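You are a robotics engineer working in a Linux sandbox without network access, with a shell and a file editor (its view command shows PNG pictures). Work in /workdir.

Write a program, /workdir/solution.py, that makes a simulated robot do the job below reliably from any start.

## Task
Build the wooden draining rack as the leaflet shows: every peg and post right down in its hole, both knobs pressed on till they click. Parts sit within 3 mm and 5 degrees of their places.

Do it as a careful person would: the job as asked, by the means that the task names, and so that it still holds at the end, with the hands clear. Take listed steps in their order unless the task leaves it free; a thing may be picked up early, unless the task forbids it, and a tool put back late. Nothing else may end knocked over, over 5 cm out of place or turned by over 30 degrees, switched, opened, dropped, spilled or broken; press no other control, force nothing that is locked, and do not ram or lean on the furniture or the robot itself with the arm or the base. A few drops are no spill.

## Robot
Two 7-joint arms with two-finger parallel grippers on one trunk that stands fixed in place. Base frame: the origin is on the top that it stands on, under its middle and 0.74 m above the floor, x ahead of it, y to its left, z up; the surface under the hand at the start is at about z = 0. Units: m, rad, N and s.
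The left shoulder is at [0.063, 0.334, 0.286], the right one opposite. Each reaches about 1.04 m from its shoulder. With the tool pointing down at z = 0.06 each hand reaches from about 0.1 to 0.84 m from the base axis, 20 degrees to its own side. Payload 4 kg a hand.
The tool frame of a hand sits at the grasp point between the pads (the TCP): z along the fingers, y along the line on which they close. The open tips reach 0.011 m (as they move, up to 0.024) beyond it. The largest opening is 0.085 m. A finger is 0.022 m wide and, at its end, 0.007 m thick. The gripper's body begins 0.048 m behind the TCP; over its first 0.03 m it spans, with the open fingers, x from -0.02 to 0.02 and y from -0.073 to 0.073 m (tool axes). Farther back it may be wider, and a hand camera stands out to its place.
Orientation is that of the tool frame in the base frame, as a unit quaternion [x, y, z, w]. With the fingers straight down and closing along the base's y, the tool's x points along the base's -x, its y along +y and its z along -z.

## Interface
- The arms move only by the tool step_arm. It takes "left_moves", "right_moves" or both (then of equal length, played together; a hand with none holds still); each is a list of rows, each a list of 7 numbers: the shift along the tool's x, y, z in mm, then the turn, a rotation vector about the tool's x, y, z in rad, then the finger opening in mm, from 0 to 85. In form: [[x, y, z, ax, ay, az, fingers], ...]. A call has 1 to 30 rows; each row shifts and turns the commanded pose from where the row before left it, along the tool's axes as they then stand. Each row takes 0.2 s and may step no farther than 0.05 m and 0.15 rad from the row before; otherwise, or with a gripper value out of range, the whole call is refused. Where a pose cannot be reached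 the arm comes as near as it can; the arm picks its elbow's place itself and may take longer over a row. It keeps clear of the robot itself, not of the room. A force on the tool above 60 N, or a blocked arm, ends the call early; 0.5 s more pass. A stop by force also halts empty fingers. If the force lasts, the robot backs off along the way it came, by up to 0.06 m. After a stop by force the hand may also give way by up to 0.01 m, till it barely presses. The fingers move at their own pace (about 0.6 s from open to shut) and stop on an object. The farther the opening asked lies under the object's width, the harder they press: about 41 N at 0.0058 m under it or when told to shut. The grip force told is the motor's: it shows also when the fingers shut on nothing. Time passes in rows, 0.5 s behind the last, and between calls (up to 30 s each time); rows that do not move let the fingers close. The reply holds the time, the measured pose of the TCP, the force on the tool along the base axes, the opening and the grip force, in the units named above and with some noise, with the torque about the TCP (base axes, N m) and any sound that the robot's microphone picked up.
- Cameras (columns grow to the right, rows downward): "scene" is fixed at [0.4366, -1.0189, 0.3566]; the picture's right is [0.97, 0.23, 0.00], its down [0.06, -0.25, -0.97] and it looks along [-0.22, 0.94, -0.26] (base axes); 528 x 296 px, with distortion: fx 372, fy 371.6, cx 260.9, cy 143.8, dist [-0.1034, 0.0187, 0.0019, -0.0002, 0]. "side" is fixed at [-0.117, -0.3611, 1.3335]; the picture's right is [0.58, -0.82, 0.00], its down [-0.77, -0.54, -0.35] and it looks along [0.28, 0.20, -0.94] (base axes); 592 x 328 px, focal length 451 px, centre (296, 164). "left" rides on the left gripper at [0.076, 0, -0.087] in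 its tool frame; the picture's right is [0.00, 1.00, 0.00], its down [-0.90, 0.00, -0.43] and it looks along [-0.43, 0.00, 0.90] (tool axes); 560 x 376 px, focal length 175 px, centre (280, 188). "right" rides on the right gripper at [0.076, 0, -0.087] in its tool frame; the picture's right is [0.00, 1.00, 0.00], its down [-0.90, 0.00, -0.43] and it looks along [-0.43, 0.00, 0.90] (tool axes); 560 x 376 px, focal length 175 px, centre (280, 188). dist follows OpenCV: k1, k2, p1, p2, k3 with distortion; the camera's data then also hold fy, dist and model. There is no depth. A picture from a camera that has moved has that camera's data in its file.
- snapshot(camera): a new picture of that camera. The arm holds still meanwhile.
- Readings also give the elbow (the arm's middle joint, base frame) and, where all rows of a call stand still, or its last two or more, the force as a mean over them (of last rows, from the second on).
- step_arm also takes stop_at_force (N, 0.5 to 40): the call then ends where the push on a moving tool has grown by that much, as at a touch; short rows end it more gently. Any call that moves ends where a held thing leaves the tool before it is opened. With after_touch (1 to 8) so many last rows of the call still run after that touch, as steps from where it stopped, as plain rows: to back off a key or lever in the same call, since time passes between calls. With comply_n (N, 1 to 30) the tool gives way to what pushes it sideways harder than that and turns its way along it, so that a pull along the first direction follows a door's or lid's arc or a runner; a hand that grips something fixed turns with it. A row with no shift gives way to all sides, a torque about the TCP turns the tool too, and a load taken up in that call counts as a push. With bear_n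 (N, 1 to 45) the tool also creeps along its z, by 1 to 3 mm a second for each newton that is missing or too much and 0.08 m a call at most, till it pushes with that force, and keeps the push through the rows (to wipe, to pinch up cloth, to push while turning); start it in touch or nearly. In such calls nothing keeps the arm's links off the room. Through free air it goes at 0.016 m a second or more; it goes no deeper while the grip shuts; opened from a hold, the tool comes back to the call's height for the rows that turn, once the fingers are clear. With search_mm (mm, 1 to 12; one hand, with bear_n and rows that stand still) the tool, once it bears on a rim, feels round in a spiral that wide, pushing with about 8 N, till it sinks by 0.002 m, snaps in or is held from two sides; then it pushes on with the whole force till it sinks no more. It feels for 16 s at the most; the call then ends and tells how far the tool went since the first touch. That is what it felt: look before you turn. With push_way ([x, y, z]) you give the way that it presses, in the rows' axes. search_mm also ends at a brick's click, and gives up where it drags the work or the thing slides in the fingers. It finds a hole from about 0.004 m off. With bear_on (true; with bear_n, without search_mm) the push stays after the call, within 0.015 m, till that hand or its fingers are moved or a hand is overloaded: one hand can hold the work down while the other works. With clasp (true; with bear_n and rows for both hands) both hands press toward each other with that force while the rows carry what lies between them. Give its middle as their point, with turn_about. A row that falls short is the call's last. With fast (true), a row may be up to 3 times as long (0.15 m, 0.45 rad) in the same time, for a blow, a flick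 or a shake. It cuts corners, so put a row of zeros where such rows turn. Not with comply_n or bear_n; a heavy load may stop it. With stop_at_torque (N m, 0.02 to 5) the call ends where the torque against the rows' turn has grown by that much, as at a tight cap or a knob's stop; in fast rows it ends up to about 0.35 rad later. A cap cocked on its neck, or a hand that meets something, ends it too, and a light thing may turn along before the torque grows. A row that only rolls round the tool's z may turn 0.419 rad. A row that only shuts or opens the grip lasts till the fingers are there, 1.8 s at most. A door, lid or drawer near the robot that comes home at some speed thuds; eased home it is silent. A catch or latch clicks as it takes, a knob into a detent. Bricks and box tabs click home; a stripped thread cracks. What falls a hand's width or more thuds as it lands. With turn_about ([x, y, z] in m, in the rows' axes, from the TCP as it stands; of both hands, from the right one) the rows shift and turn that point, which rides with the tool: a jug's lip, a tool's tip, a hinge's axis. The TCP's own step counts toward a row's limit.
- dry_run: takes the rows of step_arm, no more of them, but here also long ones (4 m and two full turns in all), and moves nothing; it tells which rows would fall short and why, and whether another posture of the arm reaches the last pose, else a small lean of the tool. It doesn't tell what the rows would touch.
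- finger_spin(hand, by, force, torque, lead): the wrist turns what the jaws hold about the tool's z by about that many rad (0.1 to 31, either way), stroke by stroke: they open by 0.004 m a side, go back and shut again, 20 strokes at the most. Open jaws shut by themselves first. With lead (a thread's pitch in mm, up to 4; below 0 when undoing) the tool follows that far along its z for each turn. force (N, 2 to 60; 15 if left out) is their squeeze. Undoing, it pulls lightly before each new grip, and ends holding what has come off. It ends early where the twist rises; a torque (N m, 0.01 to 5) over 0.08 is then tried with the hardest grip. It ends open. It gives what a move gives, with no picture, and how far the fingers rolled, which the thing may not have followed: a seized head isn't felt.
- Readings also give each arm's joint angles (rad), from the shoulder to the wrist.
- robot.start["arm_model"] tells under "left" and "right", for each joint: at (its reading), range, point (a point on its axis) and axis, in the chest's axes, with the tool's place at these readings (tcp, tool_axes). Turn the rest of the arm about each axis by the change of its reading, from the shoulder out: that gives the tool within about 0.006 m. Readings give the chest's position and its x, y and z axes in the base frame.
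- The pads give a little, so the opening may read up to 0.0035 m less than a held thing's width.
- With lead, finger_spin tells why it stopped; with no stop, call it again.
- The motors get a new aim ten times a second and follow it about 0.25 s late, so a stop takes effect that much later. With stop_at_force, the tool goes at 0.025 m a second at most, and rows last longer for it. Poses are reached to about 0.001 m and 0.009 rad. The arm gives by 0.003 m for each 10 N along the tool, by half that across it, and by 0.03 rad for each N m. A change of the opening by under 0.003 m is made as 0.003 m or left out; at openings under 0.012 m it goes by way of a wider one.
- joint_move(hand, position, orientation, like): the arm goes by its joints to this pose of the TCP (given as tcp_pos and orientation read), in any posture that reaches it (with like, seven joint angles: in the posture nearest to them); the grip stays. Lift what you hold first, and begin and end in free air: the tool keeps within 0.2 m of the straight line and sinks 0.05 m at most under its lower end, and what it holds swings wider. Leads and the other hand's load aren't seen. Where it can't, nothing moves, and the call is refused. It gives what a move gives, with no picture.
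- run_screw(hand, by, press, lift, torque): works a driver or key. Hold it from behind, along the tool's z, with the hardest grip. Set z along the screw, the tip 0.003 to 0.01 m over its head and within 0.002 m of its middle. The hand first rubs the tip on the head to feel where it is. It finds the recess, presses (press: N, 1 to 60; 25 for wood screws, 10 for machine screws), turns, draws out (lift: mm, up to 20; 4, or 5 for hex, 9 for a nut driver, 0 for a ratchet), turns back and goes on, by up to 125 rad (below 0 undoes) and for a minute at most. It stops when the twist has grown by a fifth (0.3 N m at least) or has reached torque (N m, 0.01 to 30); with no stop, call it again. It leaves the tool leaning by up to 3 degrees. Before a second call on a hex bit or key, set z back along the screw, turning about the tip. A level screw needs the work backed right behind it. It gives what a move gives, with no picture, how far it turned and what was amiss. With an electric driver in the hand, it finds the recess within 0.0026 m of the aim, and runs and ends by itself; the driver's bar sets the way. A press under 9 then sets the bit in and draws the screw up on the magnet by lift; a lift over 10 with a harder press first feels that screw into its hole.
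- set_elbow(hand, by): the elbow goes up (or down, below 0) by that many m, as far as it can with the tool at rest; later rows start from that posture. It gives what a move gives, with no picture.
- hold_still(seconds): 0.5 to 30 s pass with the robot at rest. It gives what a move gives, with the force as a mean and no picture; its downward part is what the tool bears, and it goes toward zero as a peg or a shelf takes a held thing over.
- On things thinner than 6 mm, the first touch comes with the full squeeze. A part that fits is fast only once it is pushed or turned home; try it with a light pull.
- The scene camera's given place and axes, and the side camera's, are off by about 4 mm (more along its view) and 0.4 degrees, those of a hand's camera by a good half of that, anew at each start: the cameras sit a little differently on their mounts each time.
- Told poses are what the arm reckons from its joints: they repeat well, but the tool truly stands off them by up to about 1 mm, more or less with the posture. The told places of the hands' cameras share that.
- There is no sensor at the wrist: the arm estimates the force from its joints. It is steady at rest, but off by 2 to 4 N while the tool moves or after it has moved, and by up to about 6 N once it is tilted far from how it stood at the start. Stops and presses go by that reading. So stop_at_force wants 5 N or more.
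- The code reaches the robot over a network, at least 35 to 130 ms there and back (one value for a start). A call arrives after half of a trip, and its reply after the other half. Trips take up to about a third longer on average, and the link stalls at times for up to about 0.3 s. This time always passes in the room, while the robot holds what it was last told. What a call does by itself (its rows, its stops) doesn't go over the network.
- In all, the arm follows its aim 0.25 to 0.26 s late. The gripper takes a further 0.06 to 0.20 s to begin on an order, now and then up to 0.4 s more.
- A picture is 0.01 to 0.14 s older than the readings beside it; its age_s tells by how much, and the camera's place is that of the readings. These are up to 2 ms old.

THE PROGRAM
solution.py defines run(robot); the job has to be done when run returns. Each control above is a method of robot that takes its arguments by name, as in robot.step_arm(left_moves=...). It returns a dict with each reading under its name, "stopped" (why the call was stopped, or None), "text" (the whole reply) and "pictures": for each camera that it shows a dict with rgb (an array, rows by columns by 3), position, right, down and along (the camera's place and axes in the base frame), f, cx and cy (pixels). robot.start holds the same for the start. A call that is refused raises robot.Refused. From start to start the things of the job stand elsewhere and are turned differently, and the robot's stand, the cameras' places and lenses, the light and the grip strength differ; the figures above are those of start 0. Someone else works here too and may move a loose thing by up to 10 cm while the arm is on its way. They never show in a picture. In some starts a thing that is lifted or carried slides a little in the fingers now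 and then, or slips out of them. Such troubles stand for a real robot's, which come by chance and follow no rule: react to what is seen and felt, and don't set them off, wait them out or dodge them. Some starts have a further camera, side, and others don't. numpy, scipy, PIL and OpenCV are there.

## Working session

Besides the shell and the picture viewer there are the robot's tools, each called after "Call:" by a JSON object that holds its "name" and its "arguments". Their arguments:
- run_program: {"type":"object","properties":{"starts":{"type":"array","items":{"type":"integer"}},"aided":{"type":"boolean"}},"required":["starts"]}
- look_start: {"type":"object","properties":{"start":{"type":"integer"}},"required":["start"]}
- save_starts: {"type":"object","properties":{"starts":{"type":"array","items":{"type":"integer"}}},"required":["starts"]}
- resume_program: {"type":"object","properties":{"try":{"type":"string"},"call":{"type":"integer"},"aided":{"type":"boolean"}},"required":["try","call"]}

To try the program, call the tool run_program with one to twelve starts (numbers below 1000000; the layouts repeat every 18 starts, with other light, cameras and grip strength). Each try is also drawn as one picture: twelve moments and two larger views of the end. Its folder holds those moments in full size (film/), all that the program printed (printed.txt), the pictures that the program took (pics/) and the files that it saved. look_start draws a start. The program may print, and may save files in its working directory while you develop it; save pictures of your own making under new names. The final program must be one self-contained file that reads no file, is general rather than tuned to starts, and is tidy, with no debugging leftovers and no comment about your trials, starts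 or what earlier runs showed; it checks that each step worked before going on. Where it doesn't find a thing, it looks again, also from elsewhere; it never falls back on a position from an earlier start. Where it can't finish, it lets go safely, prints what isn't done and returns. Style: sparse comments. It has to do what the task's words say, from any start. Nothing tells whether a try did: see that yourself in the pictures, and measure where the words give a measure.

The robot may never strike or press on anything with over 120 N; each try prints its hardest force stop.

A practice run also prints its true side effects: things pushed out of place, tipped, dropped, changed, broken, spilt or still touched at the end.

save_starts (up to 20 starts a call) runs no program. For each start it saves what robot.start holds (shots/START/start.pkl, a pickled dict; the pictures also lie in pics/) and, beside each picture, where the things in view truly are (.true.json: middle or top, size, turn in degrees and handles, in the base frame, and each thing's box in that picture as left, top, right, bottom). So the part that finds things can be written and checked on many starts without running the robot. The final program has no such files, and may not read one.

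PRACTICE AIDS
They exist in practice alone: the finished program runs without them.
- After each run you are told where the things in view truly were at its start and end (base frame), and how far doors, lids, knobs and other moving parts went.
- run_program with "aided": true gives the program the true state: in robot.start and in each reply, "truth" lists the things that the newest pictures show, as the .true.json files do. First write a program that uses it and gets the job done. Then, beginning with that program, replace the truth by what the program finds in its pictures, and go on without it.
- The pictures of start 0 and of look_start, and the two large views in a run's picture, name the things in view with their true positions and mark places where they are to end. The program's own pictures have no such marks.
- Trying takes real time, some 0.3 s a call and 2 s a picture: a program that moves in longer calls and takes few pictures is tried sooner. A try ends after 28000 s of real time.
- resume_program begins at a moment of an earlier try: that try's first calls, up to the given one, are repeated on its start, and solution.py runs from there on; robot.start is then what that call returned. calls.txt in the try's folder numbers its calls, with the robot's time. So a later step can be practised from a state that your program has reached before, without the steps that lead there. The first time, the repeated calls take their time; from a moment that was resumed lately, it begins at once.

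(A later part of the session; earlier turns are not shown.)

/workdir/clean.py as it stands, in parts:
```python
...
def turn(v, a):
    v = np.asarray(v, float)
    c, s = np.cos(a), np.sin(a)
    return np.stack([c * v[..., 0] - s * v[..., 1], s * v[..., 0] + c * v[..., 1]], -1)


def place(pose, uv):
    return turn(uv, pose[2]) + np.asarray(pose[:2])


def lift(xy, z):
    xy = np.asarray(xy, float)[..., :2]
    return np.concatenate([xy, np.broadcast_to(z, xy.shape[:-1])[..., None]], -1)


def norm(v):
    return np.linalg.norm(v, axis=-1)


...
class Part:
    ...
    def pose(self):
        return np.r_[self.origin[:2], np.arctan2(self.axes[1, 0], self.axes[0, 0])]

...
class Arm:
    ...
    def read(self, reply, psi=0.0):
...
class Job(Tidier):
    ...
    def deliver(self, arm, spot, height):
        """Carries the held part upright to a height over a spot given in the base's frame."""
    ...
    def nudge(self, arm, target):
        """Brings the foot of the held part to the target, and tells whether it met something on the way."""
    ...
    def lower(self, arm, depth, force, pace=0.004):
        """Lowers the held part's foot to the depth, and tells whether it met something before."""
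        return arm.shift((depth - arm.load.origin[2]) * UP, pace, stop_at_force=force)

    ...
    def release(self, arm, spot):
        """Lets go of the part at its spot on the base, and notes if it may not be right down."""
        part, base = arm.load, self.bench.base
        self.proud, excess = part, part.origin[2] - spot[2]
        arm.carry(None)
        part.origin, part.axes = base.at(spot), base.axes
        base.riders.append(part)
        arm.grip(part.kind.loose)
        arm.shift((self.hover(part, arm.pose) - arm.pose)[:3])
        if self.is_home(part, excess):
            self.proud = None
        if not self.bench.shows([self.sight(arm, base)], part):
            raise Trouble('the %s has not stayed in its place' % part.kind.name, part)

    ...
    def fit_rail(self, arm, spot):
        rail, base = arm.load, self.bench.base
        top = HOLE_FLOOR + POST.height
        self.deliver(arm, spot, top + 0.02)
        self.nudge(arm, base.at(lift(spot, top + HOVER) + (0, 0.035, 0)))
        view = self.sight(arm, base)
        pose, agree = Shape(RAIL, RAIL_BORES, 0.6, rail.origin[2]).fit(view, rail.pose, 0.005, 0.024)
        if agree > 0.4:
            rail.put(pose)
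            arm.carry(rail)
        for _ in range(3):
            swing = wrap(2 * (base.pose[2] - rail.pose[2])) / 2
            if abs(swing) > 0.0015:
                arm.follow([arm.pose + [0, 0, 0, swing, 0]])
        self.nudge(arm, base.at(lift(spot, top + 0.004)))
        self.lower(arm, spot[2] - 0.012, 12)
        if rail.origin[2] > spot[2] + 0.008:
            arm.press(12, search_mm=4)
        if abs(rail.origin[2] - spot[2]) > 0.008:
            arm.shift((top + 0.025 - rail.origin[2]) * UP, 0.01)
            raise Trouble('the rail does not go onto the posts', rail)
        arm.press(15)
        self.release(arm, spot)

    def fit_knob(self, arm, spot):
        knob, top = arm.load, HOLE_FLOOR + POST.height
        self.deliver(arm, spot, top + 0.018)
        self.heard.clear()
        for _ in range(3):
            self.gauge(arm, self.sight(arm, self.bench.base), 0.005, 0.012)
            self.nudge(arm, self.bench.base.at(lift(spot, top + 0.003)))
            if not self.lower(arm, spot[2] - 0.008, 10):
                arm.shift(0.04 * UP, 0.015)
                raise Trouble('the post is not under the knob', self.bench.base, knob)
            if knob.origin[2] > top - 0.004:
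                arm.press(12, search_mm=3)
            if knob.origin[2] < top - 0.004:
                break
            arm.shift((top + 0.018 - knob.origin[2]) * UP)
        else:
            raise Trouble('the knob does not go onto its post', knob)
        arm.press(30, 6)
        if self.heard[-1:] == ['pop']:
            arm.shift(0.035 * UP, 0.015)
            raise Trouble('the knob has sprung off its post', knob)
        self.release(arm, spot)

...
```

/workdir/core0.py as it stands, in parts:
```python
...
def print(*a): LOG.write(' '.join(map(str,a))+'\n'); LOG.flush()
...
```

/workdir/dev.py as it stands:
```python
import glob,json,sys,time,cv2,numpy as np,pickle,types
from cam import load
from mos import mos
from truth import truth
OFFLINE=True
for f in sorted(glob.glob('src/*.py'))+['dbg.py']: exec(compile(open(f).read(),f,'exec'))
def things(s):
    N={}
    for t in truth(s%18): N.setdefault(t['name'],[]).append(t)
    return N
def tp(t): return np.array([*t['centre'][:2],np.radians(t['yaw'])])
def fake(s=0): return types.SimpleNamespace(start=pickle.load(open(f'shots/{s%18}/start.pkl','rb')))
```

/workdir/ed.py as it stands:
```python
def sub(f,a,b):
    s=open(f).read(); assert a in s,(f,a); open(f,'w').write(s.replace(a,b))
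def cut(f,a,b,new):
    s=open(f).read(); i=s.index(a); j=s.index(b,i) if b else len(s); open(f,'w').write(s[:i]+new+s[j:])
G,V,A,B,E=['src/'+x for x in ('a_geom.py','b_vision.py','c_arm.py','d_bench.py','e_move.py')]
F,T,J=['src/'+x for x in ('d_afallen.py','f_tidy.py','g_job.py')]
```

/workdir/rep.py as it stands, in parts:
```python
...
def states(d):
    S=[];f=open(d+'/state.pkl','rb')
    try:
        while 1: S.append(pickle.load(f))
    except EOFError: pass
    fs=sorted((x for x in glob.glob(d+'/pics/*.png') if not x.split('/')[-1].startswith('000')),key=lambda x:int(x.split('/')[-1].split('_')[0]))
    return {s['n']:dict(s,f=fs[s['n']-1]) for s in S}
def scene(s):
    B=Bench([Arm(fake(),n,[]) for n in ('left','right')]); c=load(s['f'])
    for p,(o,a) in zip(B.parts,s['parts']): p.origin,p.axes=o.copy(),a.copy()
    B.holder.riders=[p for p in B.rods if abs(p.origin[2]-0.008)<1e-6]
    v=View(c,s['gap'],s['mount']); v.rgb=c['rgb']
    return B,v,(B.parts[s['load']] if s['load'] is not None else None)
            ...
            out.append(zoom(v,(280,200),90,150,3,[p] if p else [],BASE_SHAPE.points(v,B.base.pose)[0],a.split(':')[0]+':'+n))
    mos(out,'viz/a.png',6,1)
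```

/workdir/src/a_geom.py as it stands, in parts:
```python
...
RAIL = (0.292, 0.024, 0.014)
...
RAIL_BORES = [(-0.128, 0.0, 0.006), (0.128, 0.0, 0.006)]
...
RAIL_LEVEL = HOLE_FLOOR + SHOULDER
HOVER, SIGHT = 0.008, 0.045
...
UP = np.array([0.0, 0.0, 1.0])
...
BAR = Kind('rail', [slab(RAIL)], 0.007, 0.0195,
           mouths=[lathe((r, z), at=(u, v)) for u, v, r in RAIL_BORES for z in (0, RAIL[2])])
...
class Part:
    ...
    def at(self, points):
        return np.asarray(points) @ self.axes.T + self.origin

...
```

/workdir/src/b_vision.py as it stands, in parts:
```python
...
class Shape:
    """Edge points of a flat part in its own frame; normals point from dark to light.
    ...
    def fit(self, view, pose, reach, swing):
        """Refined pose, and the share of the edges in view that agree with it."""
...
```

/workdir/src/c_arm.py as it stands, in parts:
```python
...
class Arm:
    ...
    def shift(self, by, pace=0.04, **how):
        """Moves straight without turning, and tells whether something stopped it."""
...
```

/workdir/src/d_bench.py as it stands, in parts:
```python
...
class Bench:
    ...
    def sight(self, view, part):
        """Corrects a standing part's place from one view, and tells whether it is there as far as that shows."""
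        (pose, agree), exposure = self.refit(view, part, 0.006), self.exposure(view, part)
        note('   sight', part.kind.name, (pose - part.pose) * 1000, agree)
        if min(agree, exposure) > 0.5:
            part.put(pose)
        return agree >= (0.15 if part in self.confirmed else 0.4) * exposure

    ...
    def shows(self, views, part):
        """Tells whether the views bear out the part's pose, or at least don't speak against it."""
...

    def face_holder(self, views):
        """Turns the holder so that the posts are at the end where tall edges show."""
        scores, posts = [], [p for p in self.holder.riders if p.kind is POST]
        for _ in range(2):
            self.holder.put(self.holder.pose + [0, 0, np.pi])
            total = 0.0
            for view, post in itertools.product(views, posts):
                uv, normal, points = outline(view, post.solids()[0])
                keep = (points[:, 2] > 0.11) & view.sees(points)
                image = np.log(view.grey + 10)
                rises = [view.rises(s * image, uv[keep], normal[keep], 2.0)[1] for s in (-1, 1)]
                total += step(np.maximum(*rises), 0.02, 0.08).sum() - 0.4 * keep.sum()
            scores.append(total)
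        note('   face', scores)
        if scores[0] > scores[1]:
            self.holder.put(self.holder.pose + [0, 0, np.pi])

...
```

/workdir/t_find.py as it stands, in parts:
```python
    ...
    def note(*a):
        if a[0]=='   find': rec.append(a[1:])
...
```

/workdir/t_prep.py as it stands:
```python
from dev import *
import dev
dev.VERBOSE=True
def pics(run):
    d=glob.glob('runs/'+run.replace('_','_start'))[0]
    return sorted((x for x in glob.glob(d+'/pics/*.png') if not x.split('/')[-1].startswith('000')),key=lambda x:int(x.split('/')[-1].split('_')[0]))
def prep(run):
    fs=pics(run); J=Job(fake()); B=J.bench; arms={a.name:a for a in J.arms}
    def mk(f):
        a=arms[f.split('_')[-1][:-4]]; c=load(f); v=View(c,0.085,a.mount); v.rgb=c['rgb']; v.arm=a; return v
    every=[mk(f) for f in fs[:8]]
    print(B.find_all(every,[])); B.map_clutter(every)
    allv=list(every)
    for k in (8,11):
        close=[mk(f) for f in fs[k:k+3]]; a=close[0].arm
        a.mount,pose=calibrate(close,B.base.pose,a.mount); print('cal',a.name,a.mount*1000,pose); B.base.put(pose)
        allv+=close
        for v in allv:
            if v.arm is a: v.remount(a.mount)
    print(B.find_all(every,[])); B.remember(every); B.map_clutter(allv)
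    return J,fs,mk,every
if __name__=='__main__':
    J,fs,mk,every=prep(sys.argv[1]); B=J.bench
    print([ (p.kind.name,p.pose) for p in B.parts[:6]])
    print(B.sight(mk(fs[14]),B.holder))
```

```bash
cd /workdir && cat > t_rail.py <<'EOF'
from rep import *
import re
from t_prep import pics
SH=Shape(RAIL,RAIL_BORES,0.6,RAIL_LEVEL)
def test(v,B,label):
    seat=np.r_[place(B.base.pose,(0,0.052)),B.base.pose[2]]
    p0,a0=SH.fit(v,seat,0.003,0.012); p1,a1=SH.fit(v,seat,0.015,0.09)
    ends=lambda p: norm(place(p,[(-.128,0),(.128,0)])-place(seat,[(-.128,0),(.128,0)]))*1000
    print(label,'near %.2f'%a0,np.round(ends(p0),1),'wide %.2f'%a1,np.round(ends(p1),1),flush=True)
for d in sorted(glob.glob('runs/0[3-4]*/')):
    try: t=open(d+'log.txt').read(); S=states(d)
    except Exception: continue
    for m in re.finditer(r'RESULT rail.*?look#(\d+)',t,re.S):
        n=int(m.group(1))
        if n in S:
            B,v,_=scene(S[n]); test(v,B,d[5:]+str(n))
S=states('runs/040_start2026'); fs=pics('039_2026')
for k in (30,31,32,38,39,40):
    B,v,_=scene(dict(S[31],f=fs[k],gap=0.038 if k==30 else 0.0 if k<33 else 0.024)); test(v,B,'BAD '+fs[k][-14:])
EOF
PYTHONPATH=.:$PYTHONPATH python3 t_rail.py
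```

```text
030_start522/31 near 0.42 [5. 5.] wide 0.39 [4.1 4.1]
030_start527/31 near 0.70 [0.9 1.4] wide 0.70 [0.9 1.4]
030_start529/31 near 0.36 [3.2 3.4] wide 0.36 [4.1 4.3]
030_start533/33 near 0.60 [1.3 1.2] wide 0.46 [16.4 16.4]
030_start534/31 near 0.65 [4.6 4.6] wide 0.66 [4.5 4.5]
030_start539/31 near 0.64 [1.  0.7] wide 0.51 [15.7 15.6]
031_start441/31 near 0.49 [1.  0.6] wide 0.31 [3.4 7.8]
031_start449/31 near 0.68 [1.1 0.8] wide 0.24 [14.8 13.8]
031_start529/50 near 0.47 [0.8 0.8] wide 0.28 [5. 5.]
031_start534/31 near 0.62 [4.8 4.8] wide 0.63 [16.1 16.1]
031_start539/31 near 0.69 [0.3 1.2] wide 0.69 [0.3 1.2]
031_start547/44 near 0.66 [0.7 0.7] wide 0.57 [4.4 4.4]
031_start552/31 near 0.66 [1.  0.4] wide 0.66 [15.3 15.2]
031_start557/50 near 0.45 [0.9 0.9] wide 0.47 [13.9 13.9]
032_start1001/31 near 0.57 [1.8 1.6] wide 0.44 [15.8 15.8]
032_start1002/31 near 0.67 [4.7 4.6] wide 0.64 [16.5 16.5]
032_start1003/31 near 0.44 [4.5 4.5] wide 0.47 [14.7 14.7]
032_start1004/31 near 0.47 [4.3 4.3] wide 0.47 [4.9 4.9]
032_start1006/31 near 0.56 [4.4 4.4] wide 0.54 [17. 17.]
032_start1007/50 near 0.70 [0.5 1.3] wide 0.48 [15.6 15.7]
032_start1008/31 near 0.53 [4.5 4.6] wide 0.48 [16.2 16.2]
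032_start1009/31 near 0.35 [3.9 4. ] wide 0.29 [15. 22.]
032_start1010/31 near 0.62 [1.3 1.3] wide 0.62 [1.3 1.3]
032_start1011/31 near 0.57 [0.7 1.3] wide 0.58 [0.7 1.3]
032_start1012/31 near 0.57 [4.7 4.7] wide 0.59 [16.1 16.1]
032_start1014/31 near 0.66 [5.2 5. ] wide 0.65 [15.9 15.8]
035_start1003/50 near 0.64 [1.9 2.2] wide 0.45 [16.8 16.8]
035_start1013/31 near 0.72 [1.3 1.4] wide 0.72 [1.3 1.4]
035_start1015/31 near 0.52 [4. 4.] wide 0.49 [4.7 4.7]
035_start1016/43 near 0.52 [4.4 4.4] wide 0.49 [16.6 16.6]
036_start1003/31 near 0.59 [0.4 0.5] wide 0.49 [14.9 14.9]
036_start1016/31 near 0.66 [1.2 1.2] wide 0.51 [17.2 17.2]
038_start2008/50 near 0.65 [0.9 0.9] wide 0.55 [15.6 15.6]
038_start2012/31 near 0.30 [4.1 4.1] wide 0.14 [15.8  9.6]
038_start2013/35 near 0.58 [0.7 1. ] wide 0.22 [5.9 8.7]
038_start2014/50 near 0.49 [4.8 4.7] wide 0.45 [16.2 16.2]
038_start2015/31 near 0.65 [1.1 1.5] wide 0.48 [12.9 12.9]
038_start2016/31 near 0.56 [5.2 5.2] wide 0.52 [16.1 16.1]
038_start2021/31 near 0.65 [1.7 1.3] wide 0.53 [4.9 4.8]
038_start2023/31 near 0.54 [1.3 1.3] wide 0.63 [0.6 0.7]
040_start2025/50 near 0.59 [1.1 1.1] wide 0.32 [3.9 9.7]
040_start2026/31 near 0.71 [1.7 1.4] wide 0.56 [16.3 16.3]
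040_start2029/31 near 0.39 [4.7 4.8] wide 0.41 [15.5 15.5]
BAD /173_right.png near 0.71 [17.4  1.6] wide 0.57 [19.1  4.1]
BAD /176_right.png near 0.27 [4.7 2.7] wide 0.76 [18.3  2.6]
BAD /178_right.png near 0.29 [5.1 2.3] wide 0.74 [18.5  2.8]
BAD /207_right.png near 0.38 [7.5 4.6] wide 0.75 [22.6  4.2]
BAD /210_right.png near 0.27 [7.  4.6] wide 0.66 [23.7  4.3]
BAD /213_right.png near 0.51 [20.7  4.1] wide 0.56 [23.1 11.8]
```

```bash
cd /workdir && cat > /tmp/e.py <<'EOF'
from ed import *
sub(J, """        self.deliver(arm, spot, top + 0.02)
        self.nudge(arm, base.at(lift(spot, top + HOVER) + (0, 0.035, 0)))
""", """        over = lift(spot, top + 0.025)
        self.deliver(arm, spot, over[2])
        self.nudge(arm, base.at(over + (0, 0.04, 0)))
""")
sub(J, """        self.nudge(arm, base.at(lift(spot, top + 0.004)))
        self.lower(arm, spot[2] - 0.012, 12)
""", """        self.nudge(arm, base.at(over))
        self.nudge(arm, base.at(lift(spot, top + HOVER)))
        self.lower(arm, spot[2] - 0.012, 12)
""")
sub(J, """            arm.shift((top + 0.025 - rail.origin[2]) * UP, 0.01)
""", """            arm.shift((over[2] - rail.origin[2]) * UP, 0.01)
""")
sub(J, """        if not self.bench.shows([self.sight(arm, base)], part):
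""", """        view = self.sight(arm, base)
        if not self.bench.shows([view], part) or part.kind is BAR and self.bench.rail_askew(view):
""")
sub(B, """    def face_holder(self, views):""", '''    def rail_askew(self, view):
        """Tells whether the view shows an end of the fitted rail beside its post."""
        shape, seat = Shape(RAIL, RAIL_BORES, 0.6, RAIL_LEVEL), self.rail.pose
        pose, agree = max((shape.fit(view, seat, reach, 6 * reach) for reach in (0.003, 0.015)), key=lambda fit: fit[1])
        aside = turn(place(pose, np.array(RAIL_BORES)[:, :2]) - seat[:2], -seat[2])[:, 1]
        note('   askew', aside * 1000, agree)
        return agree > 0.5 and abs(aside).max() > 0.009

    def face_holder(self, views):''')
EOF
PYTHONPATH=. python3 /tmp/e.py && cat > /tmp/t.py <<'EOF'
from rep import *
import re,dev
from t_prep import pics
R=[]
dev.note=lambda *a: R.append(np.r_[a[1],a[2]])
for d in sorted(glob.glob('runs/0[2-4]*/')):
    try: t=open(d+'log.txt').read(); S=states(d)
    except Exception: continue
    for m in re.finditer(r'RESULT rail.*?look#(\d+)',t,re.S):
        n=int(m.group(1))
        if n in S:
            try: B,v,_=scene(S[n])
            except Exception: continue
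            r=B.rail_askew(v)
            if r or abs(R[-1][:2]).max()>2.5: print(d,n,r,R[-1])
print(len(R))
S=states('runs/040_start2026'); fs=pics('039_2026')
B,v,_=scene(dict(S[31],f=fs[30])); print(B.rail_askew(v),R[-1])
EOF
PYTHONPATH=.:$PYTHONPATH python3 /tmp/t.py; cat src/c_arm.py | sed -n 1,235p
```

```text
runs/022_start397/ 31 False [-0.035  2.917  0.316]
runs/024_start422/ 39 False [ 6.658 -2.802  0.358]
runs/031_start529/ 50 False [ 4.664 -4.696  0.278]
runs/038_start2013/ 35 False [-1.7    2.809  0.395]
84
True [17.506  1.158  0.694]


# ---------------------------------------------------------------- moving

class Trouble(Exception):
    """A step went wrong in a way that calls for a fresh look: at the parts named, or else at everything."""

    def __init__(self, text, *parts):
        super().__init__(text)
        self.parts = parts


class Shortfall(Trouble):
    """An arm could not follow its path, though nothing was in its way."""


class Lost(Exception):
    """The job cannot be finished."""


class Arm:
    """One arm. A pose is (x, y, z, psi, tilt); psi is not wrapped, so it tells how the wrist is wound."""

    UPPER, FORE, HAND = 0.4208, 0.3143, 0.3095

    def __init__(self, robot, name, heard):
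        self.robot, self.name, self.heard = robot, name, heard
        self.side = 1 if name == 'left' else -1
        self.shoulder = lift(robot.start['arm_model'][name]['point'][0], 0.0) + robot.start['chest position']
        self.mount = np.zeros(6)
        self.load = self.hold = None
        self.opening = 0.085
        self.snags = []
        self.unwind(robot.start)

    def unwind(self, reply):
        self.read(reply)
        near = self.bearing(self.pose) - self.side * reply[self.name + '_joint angles'][6]
        self.pose[3] = near + wrap(self.pose[3] - near)

    def read(self, reply, psi=0.0):
        self.tcp = np.array(reply[self.name + '_tcp_pos'], float)
        self.axes = Rotation.from_quat(reply[self.name + '_orientation']).as_matrix()
        self.gap = reply[self.name + '_finger_gap']
        self.elbow_height = reply[self.name + '_elbow'][2]
        self.stopped = reply.get('stopped')
        self.heard += re.findall(r'\b(?:snap|pop)\b', reply['text'])
        a = self.axes
        self.pose = np.r_[self.tcp, psi + wrap(np.arctan2(a[0, 1], -a[1, 1]) - psi), np.arctan2(-a[2, 0], -a[2, 2])]
        if self.load:
            self.load.origin, self.load.axes = self.tcp + a @ self.hold[0], a @ self.hold[1]

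    def carry(self, part):
        self.load = part
        if part:
            self.hold = self.axes.T @ (part.origin - self.tcp), self.axes.T @ part.axes

    def cargo(self):
        """Points of the held part in the tool frame."""
        return self.load.kind.cloud @ self.hold[1].T + self.hold[0] if self.load else NOTHING

    def look(self):
        picture = self.robot.snapshot(camera=self.name)['pictures'][self.name]
        return View(picture, self.gap, self.mount)

    def wrist(self, pose):
        return pose[..., :3] - self.HAND * pointing(pose[..., 3], pose[..., 4]) - self.shoulder

    def bearing(self, pose):
        w = self.wrist(pose)
        return np.arctan2(w[..., 1], w[..., 0])

    def elbow(self, pose):
        """Where the elbow is, from the shoulder, when it is up."""
        span = norm(self.wrist(pose))[..., None]
        line = self.wrist(pose) / span
        across = UP - line * line[..., 2:]
        along = (self.UPPER ** 2 - self.FORE ** 2 + span ** 2) / (2 * span)
        return along * line + np.sqrt(np.maximum(self.UPPER ** 2 - along ** 2, 0)) * across / norm(across)[..., None]

    def limbs(self, poses):
        """For each pose, points on the underside of the upper arm and the forearm."""
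        elbow, wrist, t = self.elbow(poses)[:, None], self.wrist(poses)[:, None], np.linspace(0, 1, 7)[:, None]
        axis = self.shoulder + np.concatenate([elbow * (0.4 + 0.6 * t), elbow + (wrist - elbow) * t], 1)
        return np.concatenate([axis + offset for offset in box((-0.025, 0.025), (-0.025, 0.025), (-0.05,))], 1)

    def raise_elbow(self):
        if (self.shoulder + self.elbow(self.pose))[2] - self.elbow_height > 0.09:
            self.unwind(self.robot.set_elbow(hand=self.name, by=0.4))
            note('   elbow', self.name, self.elbow_height)

    def posture(self, pose):
        """With the elbow up: the span from shoulder to wrist, and the wrist's bend, skew and roll."""
        w, tool = self.wrist(pose), pointing(pose[..., 3], pose[..., 4])
        fore = (w - self.elbow(pose)) / self.FORE
        cosine = (fore * tool).sum(-1)
        out = fore - tool * cosine[..., None]
        skew = wrap(np.arctan2(out[..., 1], out[..., 0]) - self.bearing(pose))
        return norm(w), np.arccos(np.clip(cosine, -1, 1)), abs(skew), abs(pose[..., 3] - self.bearing(pose) - skew)

    def strain(self, pose):
        """How near a pose is to the arm's limits, or to where it fell short before: 0 is easy, 100 out of reach."""
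        span, bend, skew, roll = self.posture(pose)
        across = (self.shoulder * (1, -1, 0))[:2]
        other = np.minimum(norm(pose[..., :2] - across), norm((self.wrist(pose) + self.shoulder)[..., :2] - across))
        snagged = sum((norm((pose - p)[..., :2]) < 0.03) * (1 + (norm((pose - p)[..., 3:]) < 0.5)) for p in self.snags)
        soft = (3 * step(-span, -0.29, -0.25) + 3 * step(span, 0.64, 0.72) + 3 * step(roll, 2.3, 2.9)
                + 2 * step(skew, 0.5, 1.5) + 2 * step(-bend, -0.4, -0.1) + 3 * step(bend, 1.6, 2.0)
                + 8 * step(-other, -0.22, -0.1) + 5 * snagged)
        return soft + 100 * ((span < 0.25) | (span > 0.722) | (roll > 2.9) | (bend > 2.0))

    def rows(self, path, opening):
        rows, p, axes = [], self.tcp, self.axes
        for pose in path:
            new = frame(*pose[3:])
            rows.append(np.r_[axes.T @ (pose[:3] - p) * 1000, Rotation.from_matrix(axes.T @ new).as_rotvec(),
                              opening * 1000].tolist())
            p, axes = pose[:3], new
        return rows

    def can(self, path):
        """Asks the robot whether it can follow the path."""
        path = np.array([self.pose, *path])
        index, keep = np.arange(len(path)), [0, len(path) - 1]
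        while len(keep) < 31:
            line = np.stack([np.interp(index, keep, c) for c in path[keep].T], 1)
            nearest = abs(path[:, None, 3] - path[keep, 3]) + 9 * (abs(index[:, None] - keep) > 12)
            off = norm((path - line) * (1, 1, 1, 0.1, 0.2)) + 0.02 * (nearest.min(1) > 0.5)
            if off.max() < 0.003:
                break
            keep = sorted(keep + [off.argmax()])
        try:
            reply = self.robot.dry_run(**{self.name + '_moves': self.rows(path[keep[1:]], self.opening)})
        except self.robot.Refused:
            note('refused')
            return False
        note('   dry', self.name, len(keep), reply['text'][:250])
        return 'fall short' not in reply['text']

    def send(self, rows, psi, **how):
        reply = self.robot.step_arm(**{self.name + '_moves': rows}, **how)
        self.read(reply, psi)
        note_move(self, reply, rows, how)
        if self.load and self.gap < self.load.kind.width - 0.006:
            part, self.load = self.load, None
            self.unwind(self.robot.hold_still(seconds=3))
            raise Trouble('the %s slipped out of the fingers' % part.kind.name, part)
        return reply

    def follow(self, path, opening=None, **how):
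        """Goes through the poses, and tells whether it arrived."""
        self.opening = self.opening if opening is None else opening
        path = dense([self.pose, *path])
        for leg in np.array_split(path, -(-len(path) // 30)):
            reply = self.send(self.rows(leg, self.opening), leg[-1, 3], **how)
            if reply['stopped'] or norm(self.tcp - leg[-1, :3]) > 0.008 or abs(self.pose - leg[-1]).max() > 0.04:
                self.unwind(reply)
                return False
        return True

    def swing(self, pose):
        """Goes to a pose high above the table by the joints, into the posture with the elbow up."""
        bearing = self.bearing(pose)
        like = [-bearing, 0.0, 0.0, 1.55, 0.0, 1.6, self.side * (bearing - pose[3])]
        with contextlib.suppress(self.robot.Refused):
            self.unwind(self.robot.joint_move(hand=self.name, position=pose[:3].tolist(), like=like,
                                              orientation=Rotation.from_matrix(frame(*pose[3:])).as_quat().tolist()))
        note('swing', self.name, self.pose)
        return norm(self.tcp - pose[:3]) < 0.02

    def shift(self, by, pace=0.04, **how):
        """Moves straight without turning, and tells whether something stopped it."""
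        aim, n = self.tcp + by, int(norm(by) / pace) + 1
        row = [*(self.axes.T @ by * 1000 / n), 0.0, 0.0, 0.0, self.opening * 1000]
        if 'out of reach' in self.send([row] * n, self.pose[3], **how)['text'] and norm(self.tcp - aim) > 0.012:
            self.snags.append(self.pose)
            raise Shortfall('the %s arm fell short' % self.name)
        return bool(self.stopped)

    def grip(self, opening):
        self.opening = opening
        self.send([[0.0] * 6 + [opening * 1000]] * 2, self.pose[3])

    def press(self, force, rows=3, **how):
        """Bears straight down."""
        return self.send([[0.0] * 6 + [self.opening * 1000]] * rows, self.pose[3], bear_n=force,
                         push_way=(-self.axes[2]).tolist(), **how)


def dense(path):
    """The poses of a path, after its first, in steps that a row can take."""
    poses = []
    for a, b in zip(path, path[1:]):
        n = max(norm(b[:3] - a[:3]) / 0.04, norm(b[3:] - a[3:]) / 0.135)
        if n > 1e-4 or not poses:
            poses += list(np.linspace(a, b, int(n) + 2)[1:])
    return np.array(poses)


def raised(pose, by):
    return pose + [0, 0, by, 0, 0]


def spread(points, poses):
    """Points given about the TCP at psi = 0, set at each of the poses."""
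    xy = turn(points[:, :2], poses[:, 3:4]) + poses[:, None, :2]
    return np.concatenate([xy, points[:, 2:] + poses[:, None, 2:3]], -1)


class Relief:
    """The heights of all that stands in the way, widened by several margins; the widest assumes the worst.

    A roof is a slab that the hand may pass under.
    """

    MARGINS = {0.002: 30.0, 0.004: 4.0, 0.008: 1.5, 0.014: 0.7, 0.022: 0.3}

    def __init__(self, likely, worst, roof=None):
        self.maps, self.roof = {}, roof
        for margin in self.MARGINS:
            wide = cv2.dilate(likely if margin < 0.02 else worst, FINE.disc(margin))
            self.maps[margin] = np.where(wide > 0, wide + margin, -1.0)

    def hand(self, gap, tilt):
        return (gripper_shell if self.roof else gripper_underside)(round(gap, 3), round(tilt, 2))

    def depths(self, points, *margins):
        """For each margin, how deep the points lie in something."""
        index, beside = FINE.index(points), np.inf
        if self.roof:
            half = np.ptp(self.roof.kind.corners, axis=0) / 2
            beside = (abs((points - self.roof.middle) @ self.roof.axes) - half).max(-1)
        return [np.maximum(self.maps[m][index] - points[..., 2], m - beside) for m in margins]

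    def overlap(self, points, margin):
```

```bash
cd /workdir && grep -n "TROUBLE" runs/040_start2025/log.txt; awk '/RESULT rail/{f=1} f' runs/040_start2025/log.txt | grep -v "   dry " | head -130 | cut -c1-190
```

```text
189:TROUBLE the rail slipped out of the fingers
359:TROUBLE the post is not under the knob
RESULT rail [1.484 -2.485 -0.028]
      l t388 2 [255.6 -81.6 173.3] -1.531 -0.307 F-1,-0,-1 e678/4 g38.1    
      l t389 1 [255.1 -79.5 196.9] -1.530 -0.302 F-2,-0,-1 e684/4 g38.1    
    look#50 l
   sight base [0.128 -0.033 0.934] 0.958
   shows rail [0.019]
plan knob 45.070 left 0.042 [0.335 -0.257 0.030 0.863 0.150] [0.251 0.053 0.189 -0.867 0.150]
      l t392 11 [332.5 -108.0 223.9] -0.393 -0.087 F-2,2,1 e653/1 g42.2    
      l t395 11 [334.0 -257.9 224.4] 0.863 0.151 F-2,1,-0 e561/1 g42.2    
    look#51 l
   sight knob [0.894 -2.795 -0.000] 1.000
      l t402 4 [334.5 -257.6 71.3] 0.864 0.154 F-0,-0,1 e519/1 g42.2  {'stop_a': 12}  
    look#52 l
   sight knob [0.680 0.639 -0.000] 1.000
      l t403 1 [337.3 -259.6 72.5] 0.864 0.154 F-1,1,0 e517/0 g42.2    
      l t405 2 [335.7 -259.4 29.0] 0.863 0.147 F0,-1,1 e498/-1 g42.2  {'stop_a': 8}  
      l t407 2 [336.0 -259.4 29.4] 0.865 0.148 F-0,-1,1 e498/-1 g23.5    
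      l t408 3 [336.4 -259.5 54.9] 0.863 0.148 F-0,-0,-1 e510/-0 g23.5 foot [334.8 -261.5 25.5]   
      l t412 18 [251.7 54.3 222.3] -0.369 0.151 F-1,-0,-0 e692/1 g23.5 foot [249.2 55.3 192.9]   
    look#53 l
   sight base [-0.564 -0.281 -0.362] 0.766
      l t413 1 [252.2 53.0 219.0] -0.369 0.151 F-2,0,0 e691/1 g23.5 foot [249.7 54.0 189.6] {'stop_a': 12}  
    look#54 l
   sight base [0.058 0.002 2.048] 0.857
   gauge [0.262 -0.463 0.000] 0.919
      l t414 1 [251.1 53.5 202.7] -0.367 0.151 F-0,-1,2 e689/1 g23.5 foot [248.9 54.1 173.3] {'stop_a': 8}  
      l t415 1 [250.9 54.8 202.7] -0.367 0.151 F0,-2,1 e689/1 g23.5 foot [248.7 55.4 173.3] {'stop_a': 8}  
      l t416 1 [252.3 53.7 203.0] -0.367 0.151 F0,-1,1 e689/0 g23.5 foot [250.1 54.3 173.6] {'stop_a': 8}  
      l t417 1 [251.2 53.4 202.9] -0.367 0.151 F0,-1,2 e689/1 g23.5 foot [249.0 54.0 173.5] {'stop_a': 8}  
      l t418 1 [250.8 54.6 202.9] -0.367 0.151 F0,-2,1 e689/1 g23.5 foot [248.6 55.2 173.5] {'stop_a': 8}  
      l t420 6 [251.3 53.8 188.6] -0.369 0.147 F-1,-0,-2 e687/0 g23.5 foot [249.2 54.4 159.2] {'stop_a': 10} STOP  the force on the tool changed by as much as was a (heard: snap)
   lowered 0 [0.208 -0.279 0.198]
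      l t422 6 [253.3 52.6 183.5] -0.368 0.137 F0,1,27 e686/0 g23.5 foot [251.4 52.9 154.1] {'bear_n': 30}  
RESULT knob [2.4 -1.8 -4.9]
      l t423 2 [253.3 52.7 183.8] -0.368 0.137 F1,0,-0 e686/0 g38.4    
      l t424 2 [251.6 54.4 219.9] -0.369 0.146 F-0,-0,-2 e692/1 g38.4    
    look#55 l
   sight base [-0.195 0.235 -0.338] 0.784
   shows knob [0.405]
plan knob 50.033 left 0.042 [0.200 -0.283 0.030 -1.447 -0.300] [0.257 -0.196 0.189 -1.212 -0.300]
      l t429 14 [200.9 -282.6 222.3] -1.446 -0.298 F-1,-0,-1 e621/8 g42.5    
    look#56 l
   sight knob [1.416 0.714 0.000] 1.000
      l t436 4 [200.0 -283.3 72.1] -1.446 -0.298 F-0,-0,0 e569/8 g42.5  {'stop_a': 12}  
    look#57 l
   sight knob [-0.025 0.075 -0.000] 1.000
      l t437 1 [201.5 -283.4 72.4] -1.446 -0.298 F-1,-1,0 e569/8 g42.5    
      l t440 2 [202.0 -282.1 29.0] -1.447 -0.297 F-0,-1,1 e548/7 g42.5  {'stop_a': 8}  
      l t441 2 [202.1 -282.1 29.3] -1.447 -0.297 F-0,-1,1 e548/7 g23.5    
      l t442 3 [201.8 -282.0 54.6] -1.447 -0.299 F-0,1,-2 e562/7 g23.5 foot [202.6 -287.5 25.3]   
      l t445 8 [257.5 -195.4 222.0] -1.212 -0.300 F-1,-2,-1 e657/4 g23.1 foot [259.3 -200.6 192.7]   
    look#58 l
   sight base [0.558 0.142 -2.639] 0.914
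      l t446 1 [256.8 -196.3 218.0] -1.211 -0.297 F-2,0,-0 e656/4 g23.1 foot [258.7 -201.4 188.7] {'stop_a': 12}  
    look#59 l
   sight base [-0.452 0.073 2.354] 0.929
   gauge [-0.732 1.889 0.000] 0.919
      l t447 1 [258.5 -197.5 203.5] -1.213 -0.296 F-0,-0,-0 e652/4 g23.1 foot [259.6 -200.7 174.2] {'stop_a': 8}  
      l t449 6 [258.2 -199.7 186.3] -1.214 -0.306 F-2,1,9 e647/5 g23.1 foot [259.4 -203.2 157.0] {'stop_a': 10}  
      l t450 3 [259.0 -198.4 220.7] -1.214 -0.299 F-1,1,-3 e655/4 g23.1 foot [260.2 -201.7 191.4]   
TROUBLE the post is not under the knob
      l t454 18 [244.9 -33.4 269.6] 0.767 -0.002 F-0,2,-1 e690/1 g23.1 foot [241.1 -36.9 240.6]   
    look#60 l
      l t459 17 [222.8 -131.7 270.5] -1.227 0.002 F0,1,-0 e660/3 g23.1 foot [220.9 -126.7 241.5]   
    look#61 l
      l t463 17 [220.6 -69.8 269.5] -3.236 0.002 F0,-1,-1 e671/14 g23.1 foot [225.9 -70.4 240.5]   
    look#62 l
   stayed base [-0.152 -0.153 -0.068] 0.964
set knob -5.060 [0.366 -0.127 0.029 -1.584 -0.297]
      l t468 18 [366.2 -125.7 126.6] -1.586 -0.298 F-0,1,-0 e623/8 g23.1 foot [366.0 -129.2 97.3]   
      l t472 3 [365.5 -126.2 44.3] -1.587 -0.294 F0,0,1 e583/9 g23.1 foot [365.2 -129.5 15.0] {'stop_a': 12}  
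      l t475 11 [366.1 -126.0 26.2] -1.587 -0.295 F-1,2,5 e573/8 g23.1 foot [365.9 -129.4 -3.1] {'stop_a': 6}  
      l t476 2 [366.0 -125.9 26.1] -1.587 -0.294 F-0,0,1 e573/8 g37.7    
      l t477 3 [366.0 -125.5 59.5] -1.587 -0.295 F-1,-0,-1 e592/8 g37.7    
      l t482 18 [306.1 -139.7 269.9] -2.977 0.004 F-0,2,-1 e626/17 g85.3    
    look#63 l
      l t486 19 [398.9 -178.9 269.6] -0.983 0.004 F-0,1,-1 e581/2 g85.3    
    look#64 l
      l t491 19 [398.0 -78.8 270.9] 1.015 -0.003 F-1,-1,0 e642/1 g85.3    
    look#65 l
   hunt knob 3 ((0.263 [0.366 -0.131 0.013] [-0.000 0.000]) (0.019 [0.567 -0.237 0.013] [-0.589 2.760]) (0.000 [0.257 -0.174 0.171] [-0.000 0.000]))
      l t493 2 [387.1 -97.2 270.3] 1.012 -0.000 F0,2,-1 e636/3 g85.3    
      l t501 5 [388.0 -97.7 74.8] 1.015 0.003 F-0,1,1 e581/4 g85.3  {'stop_a': 12}  
    look#66 l
      l t504 10 [388.6 -122.1 208.1] 0.265 -0.002 F-2,0,1 e616/1 g85.3    
      l t507 10 [388.2 -164.9 208.3] -0.988 0.002 F0,0,-0 e589/3 g85.3    
      l t512 4 [388.6 -165.1 75.8] -0.984 0.001 F-0,0,2 e548/3 g85.3  {'stop_a': 12}  
    look#67 l
      l t515 10 [364.6 -155.2 208.4] -1.739 -0.002 F1,0,-1 e601/7 g85.3    
      l t518 10 [326.8 -137.9 209.1] -2.983 -0.006 F-0,-1,-1 e604/24 g85.3    
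      l t523 3 [326.1 -137.4 97.0] -2.981 -0.006 F-0,1,-0 e567/27 g85.3  {'stop_a': 12}  
    look#68 l
   hunt knob 6 ((0.301 [0.366 -0.131 0.013] [0.000 0.000]))
plan knob 44.710 left 0.042 [0.367 -0.133 0.030 -0.985 0.150] [0.262 -0.200 0.189 0.388 0.150]
      l t528 19 [367.4 -133.9 211.1] -0.984 0.150 F-0,1,-1 e583/2 g41.5    
    look#69 l
   sight knob [-0.234 0.594 -0.000] 1.000
      l t534 4 [366.9 -133.3 71.0] -0.987 0.150 F-1,-0,1 e539/3 g41.5  {'stop_a': 12}  
    look#70 l
   sight knob [0.642 -0.640 0.000] 0.989
      l t535 1 [368.2 -133.4 71.5] -0.988 0.147 F-1,-0,0 e539/3 g41.5    
      l t538 2 [367.5 -133.5 30.2] -0.988 0.147 F-0,1,0 e519/3 g41.5  {'stop_a': 8}  
      l t539 2 [367.4 -133.4 30.2] -0.988 0.147 F-0,1,0 e519/3 g23.5    
      l t540 3 [367.2 -133.8 55.7] -0.988 0.147 F-0,-1,-1 e532/3 g23.5 foot [365.8 -131.8 25.5]   
      l t544 14 [261.8 -201.2 222.2] 0.395 0.146 F0,1,-1 e611/1 g23.5 foot [259.5 -201.9 192.0]   
    look#71 l
   sight base [0.224 -0.022 -0.899] 0.788
      l t545 1 [261.9 -200.2 219.5] 0.391 0.146 F0,-0,2 e611/1 g23.5 foot [259.6 -201.0 189.3] {'stop_a': 12}  
    look#72 l
   sight base [-0.614 0.453 -0.543] 0.735
   gauge [-0.436 -0.582 0.000] 0.907
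      l t546 1 [261.0 -199.0 204.5] 0.391 0.146 F0,0,0 e609/1 g23.5 foot [258.3 -200.3 174.3] {'stop_a': 8}  
      l t547 1 [260.9 -200.0 204.3] 0.391 0.146 F0,1,-1 e609/1 g23.5 foot [258.2 -201.3 174.1] {'stop_a': 8}  
      l t548 1 [262.1 -199.9 204.2] 0.391 0.146 F-1,1,-0 e609/0 g23.5 foot [259.4 -201.3 174.0] {'stop_a': 8}  
      l t548 1 [260.8 -198.7 204.5] 0.391 0.146 F0,1,-0 e609/1 g23.5 foot [258.1 -200.1 174.3] {'stop_a': 8}  
      l t549 1 [261.1 -199.8 204.0] 0.391 0.146 F-0,0,-1 e609/0 g23.5 foot [258.4 -201.1 173.8] {'stop_a': 8}  
      l t551 6 [262.2 -199.6 190.2] 0.391 0.146 F-1,-0,1 e605/1 g23.5 foot [259.5 -201.0 160.0] {'stop_a': 10} STOP  the force on the tool changed by as much as was a 
   lowered 0 [0.903 -0.197 1.002]
      l t553 6 [263.1 -203.0 184.1] 0.391 0.149 F-1,0,24 e604/-2 g23.1 foot [260.5 -204.8 153.9] {'bear_n': 30}  (heard: snap)
RESULT knob [1.9 -4.0 -5.1]
      l t555 2 [263.3 -202.2 184.5] 0.392 0.149 F-0,-1,-1 e603/-0 g37.7    
      l t556 2 [261.4 -199.2 212.8] 0.394 0.149 F-0,0,0 e612/-0 g37.7    
    look#73 l
   sight base [-0.027 -0.388 0.375] 0.805
   shows knob [0.406]
plan peg 4.171 left 0.030 [0.393 0.153 0.098 -1.385 0.300] [0.208 0.040 0.100 -2.994 0.300]
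      l t561 18 [393.4 152.4 226.4] -1.385 0.302 F0,0,0 e671/2 g29.6    
    look#74 l
   sight holder [0.417 0.679 -0.723] 0.941
      l t565 2 [393.6 153.1 149.4] -1.383 0.307 F-0,1,1 e651/2 g29.6  {'stop_a': 12}  
```

```bash
cd /workdir && cat > /tmp/e.py <<'EOF'
from ed import *
sub(J, """            if not self.lower(arm, spot[2] - 0.008, 10):
""", """            if not self.lower(arm, spot[2] - 0.012, 10):
""")
EOF
PYTHONPATH=. python3 /tmp/e.py; PYTHONPATH=.:$PYTHONPATH python3 - <<'EOF'
from t_prep import *
fs=pics('039_2025')
def lab(k):
    f=fs[k]; im=cv2.resize(cv2.imread(f)[80:330,180:380],None,fx=0.8,fy=0.8,interpolation=cv2.INTER_AREA); cv2.putText(im,str(k),(2,14),0,0.5,(0,255,255),1); return im
mos([lab(k) for k in range(48,108)],'viz/a.png',10,1)
EOF
```

```text
(no output)
```

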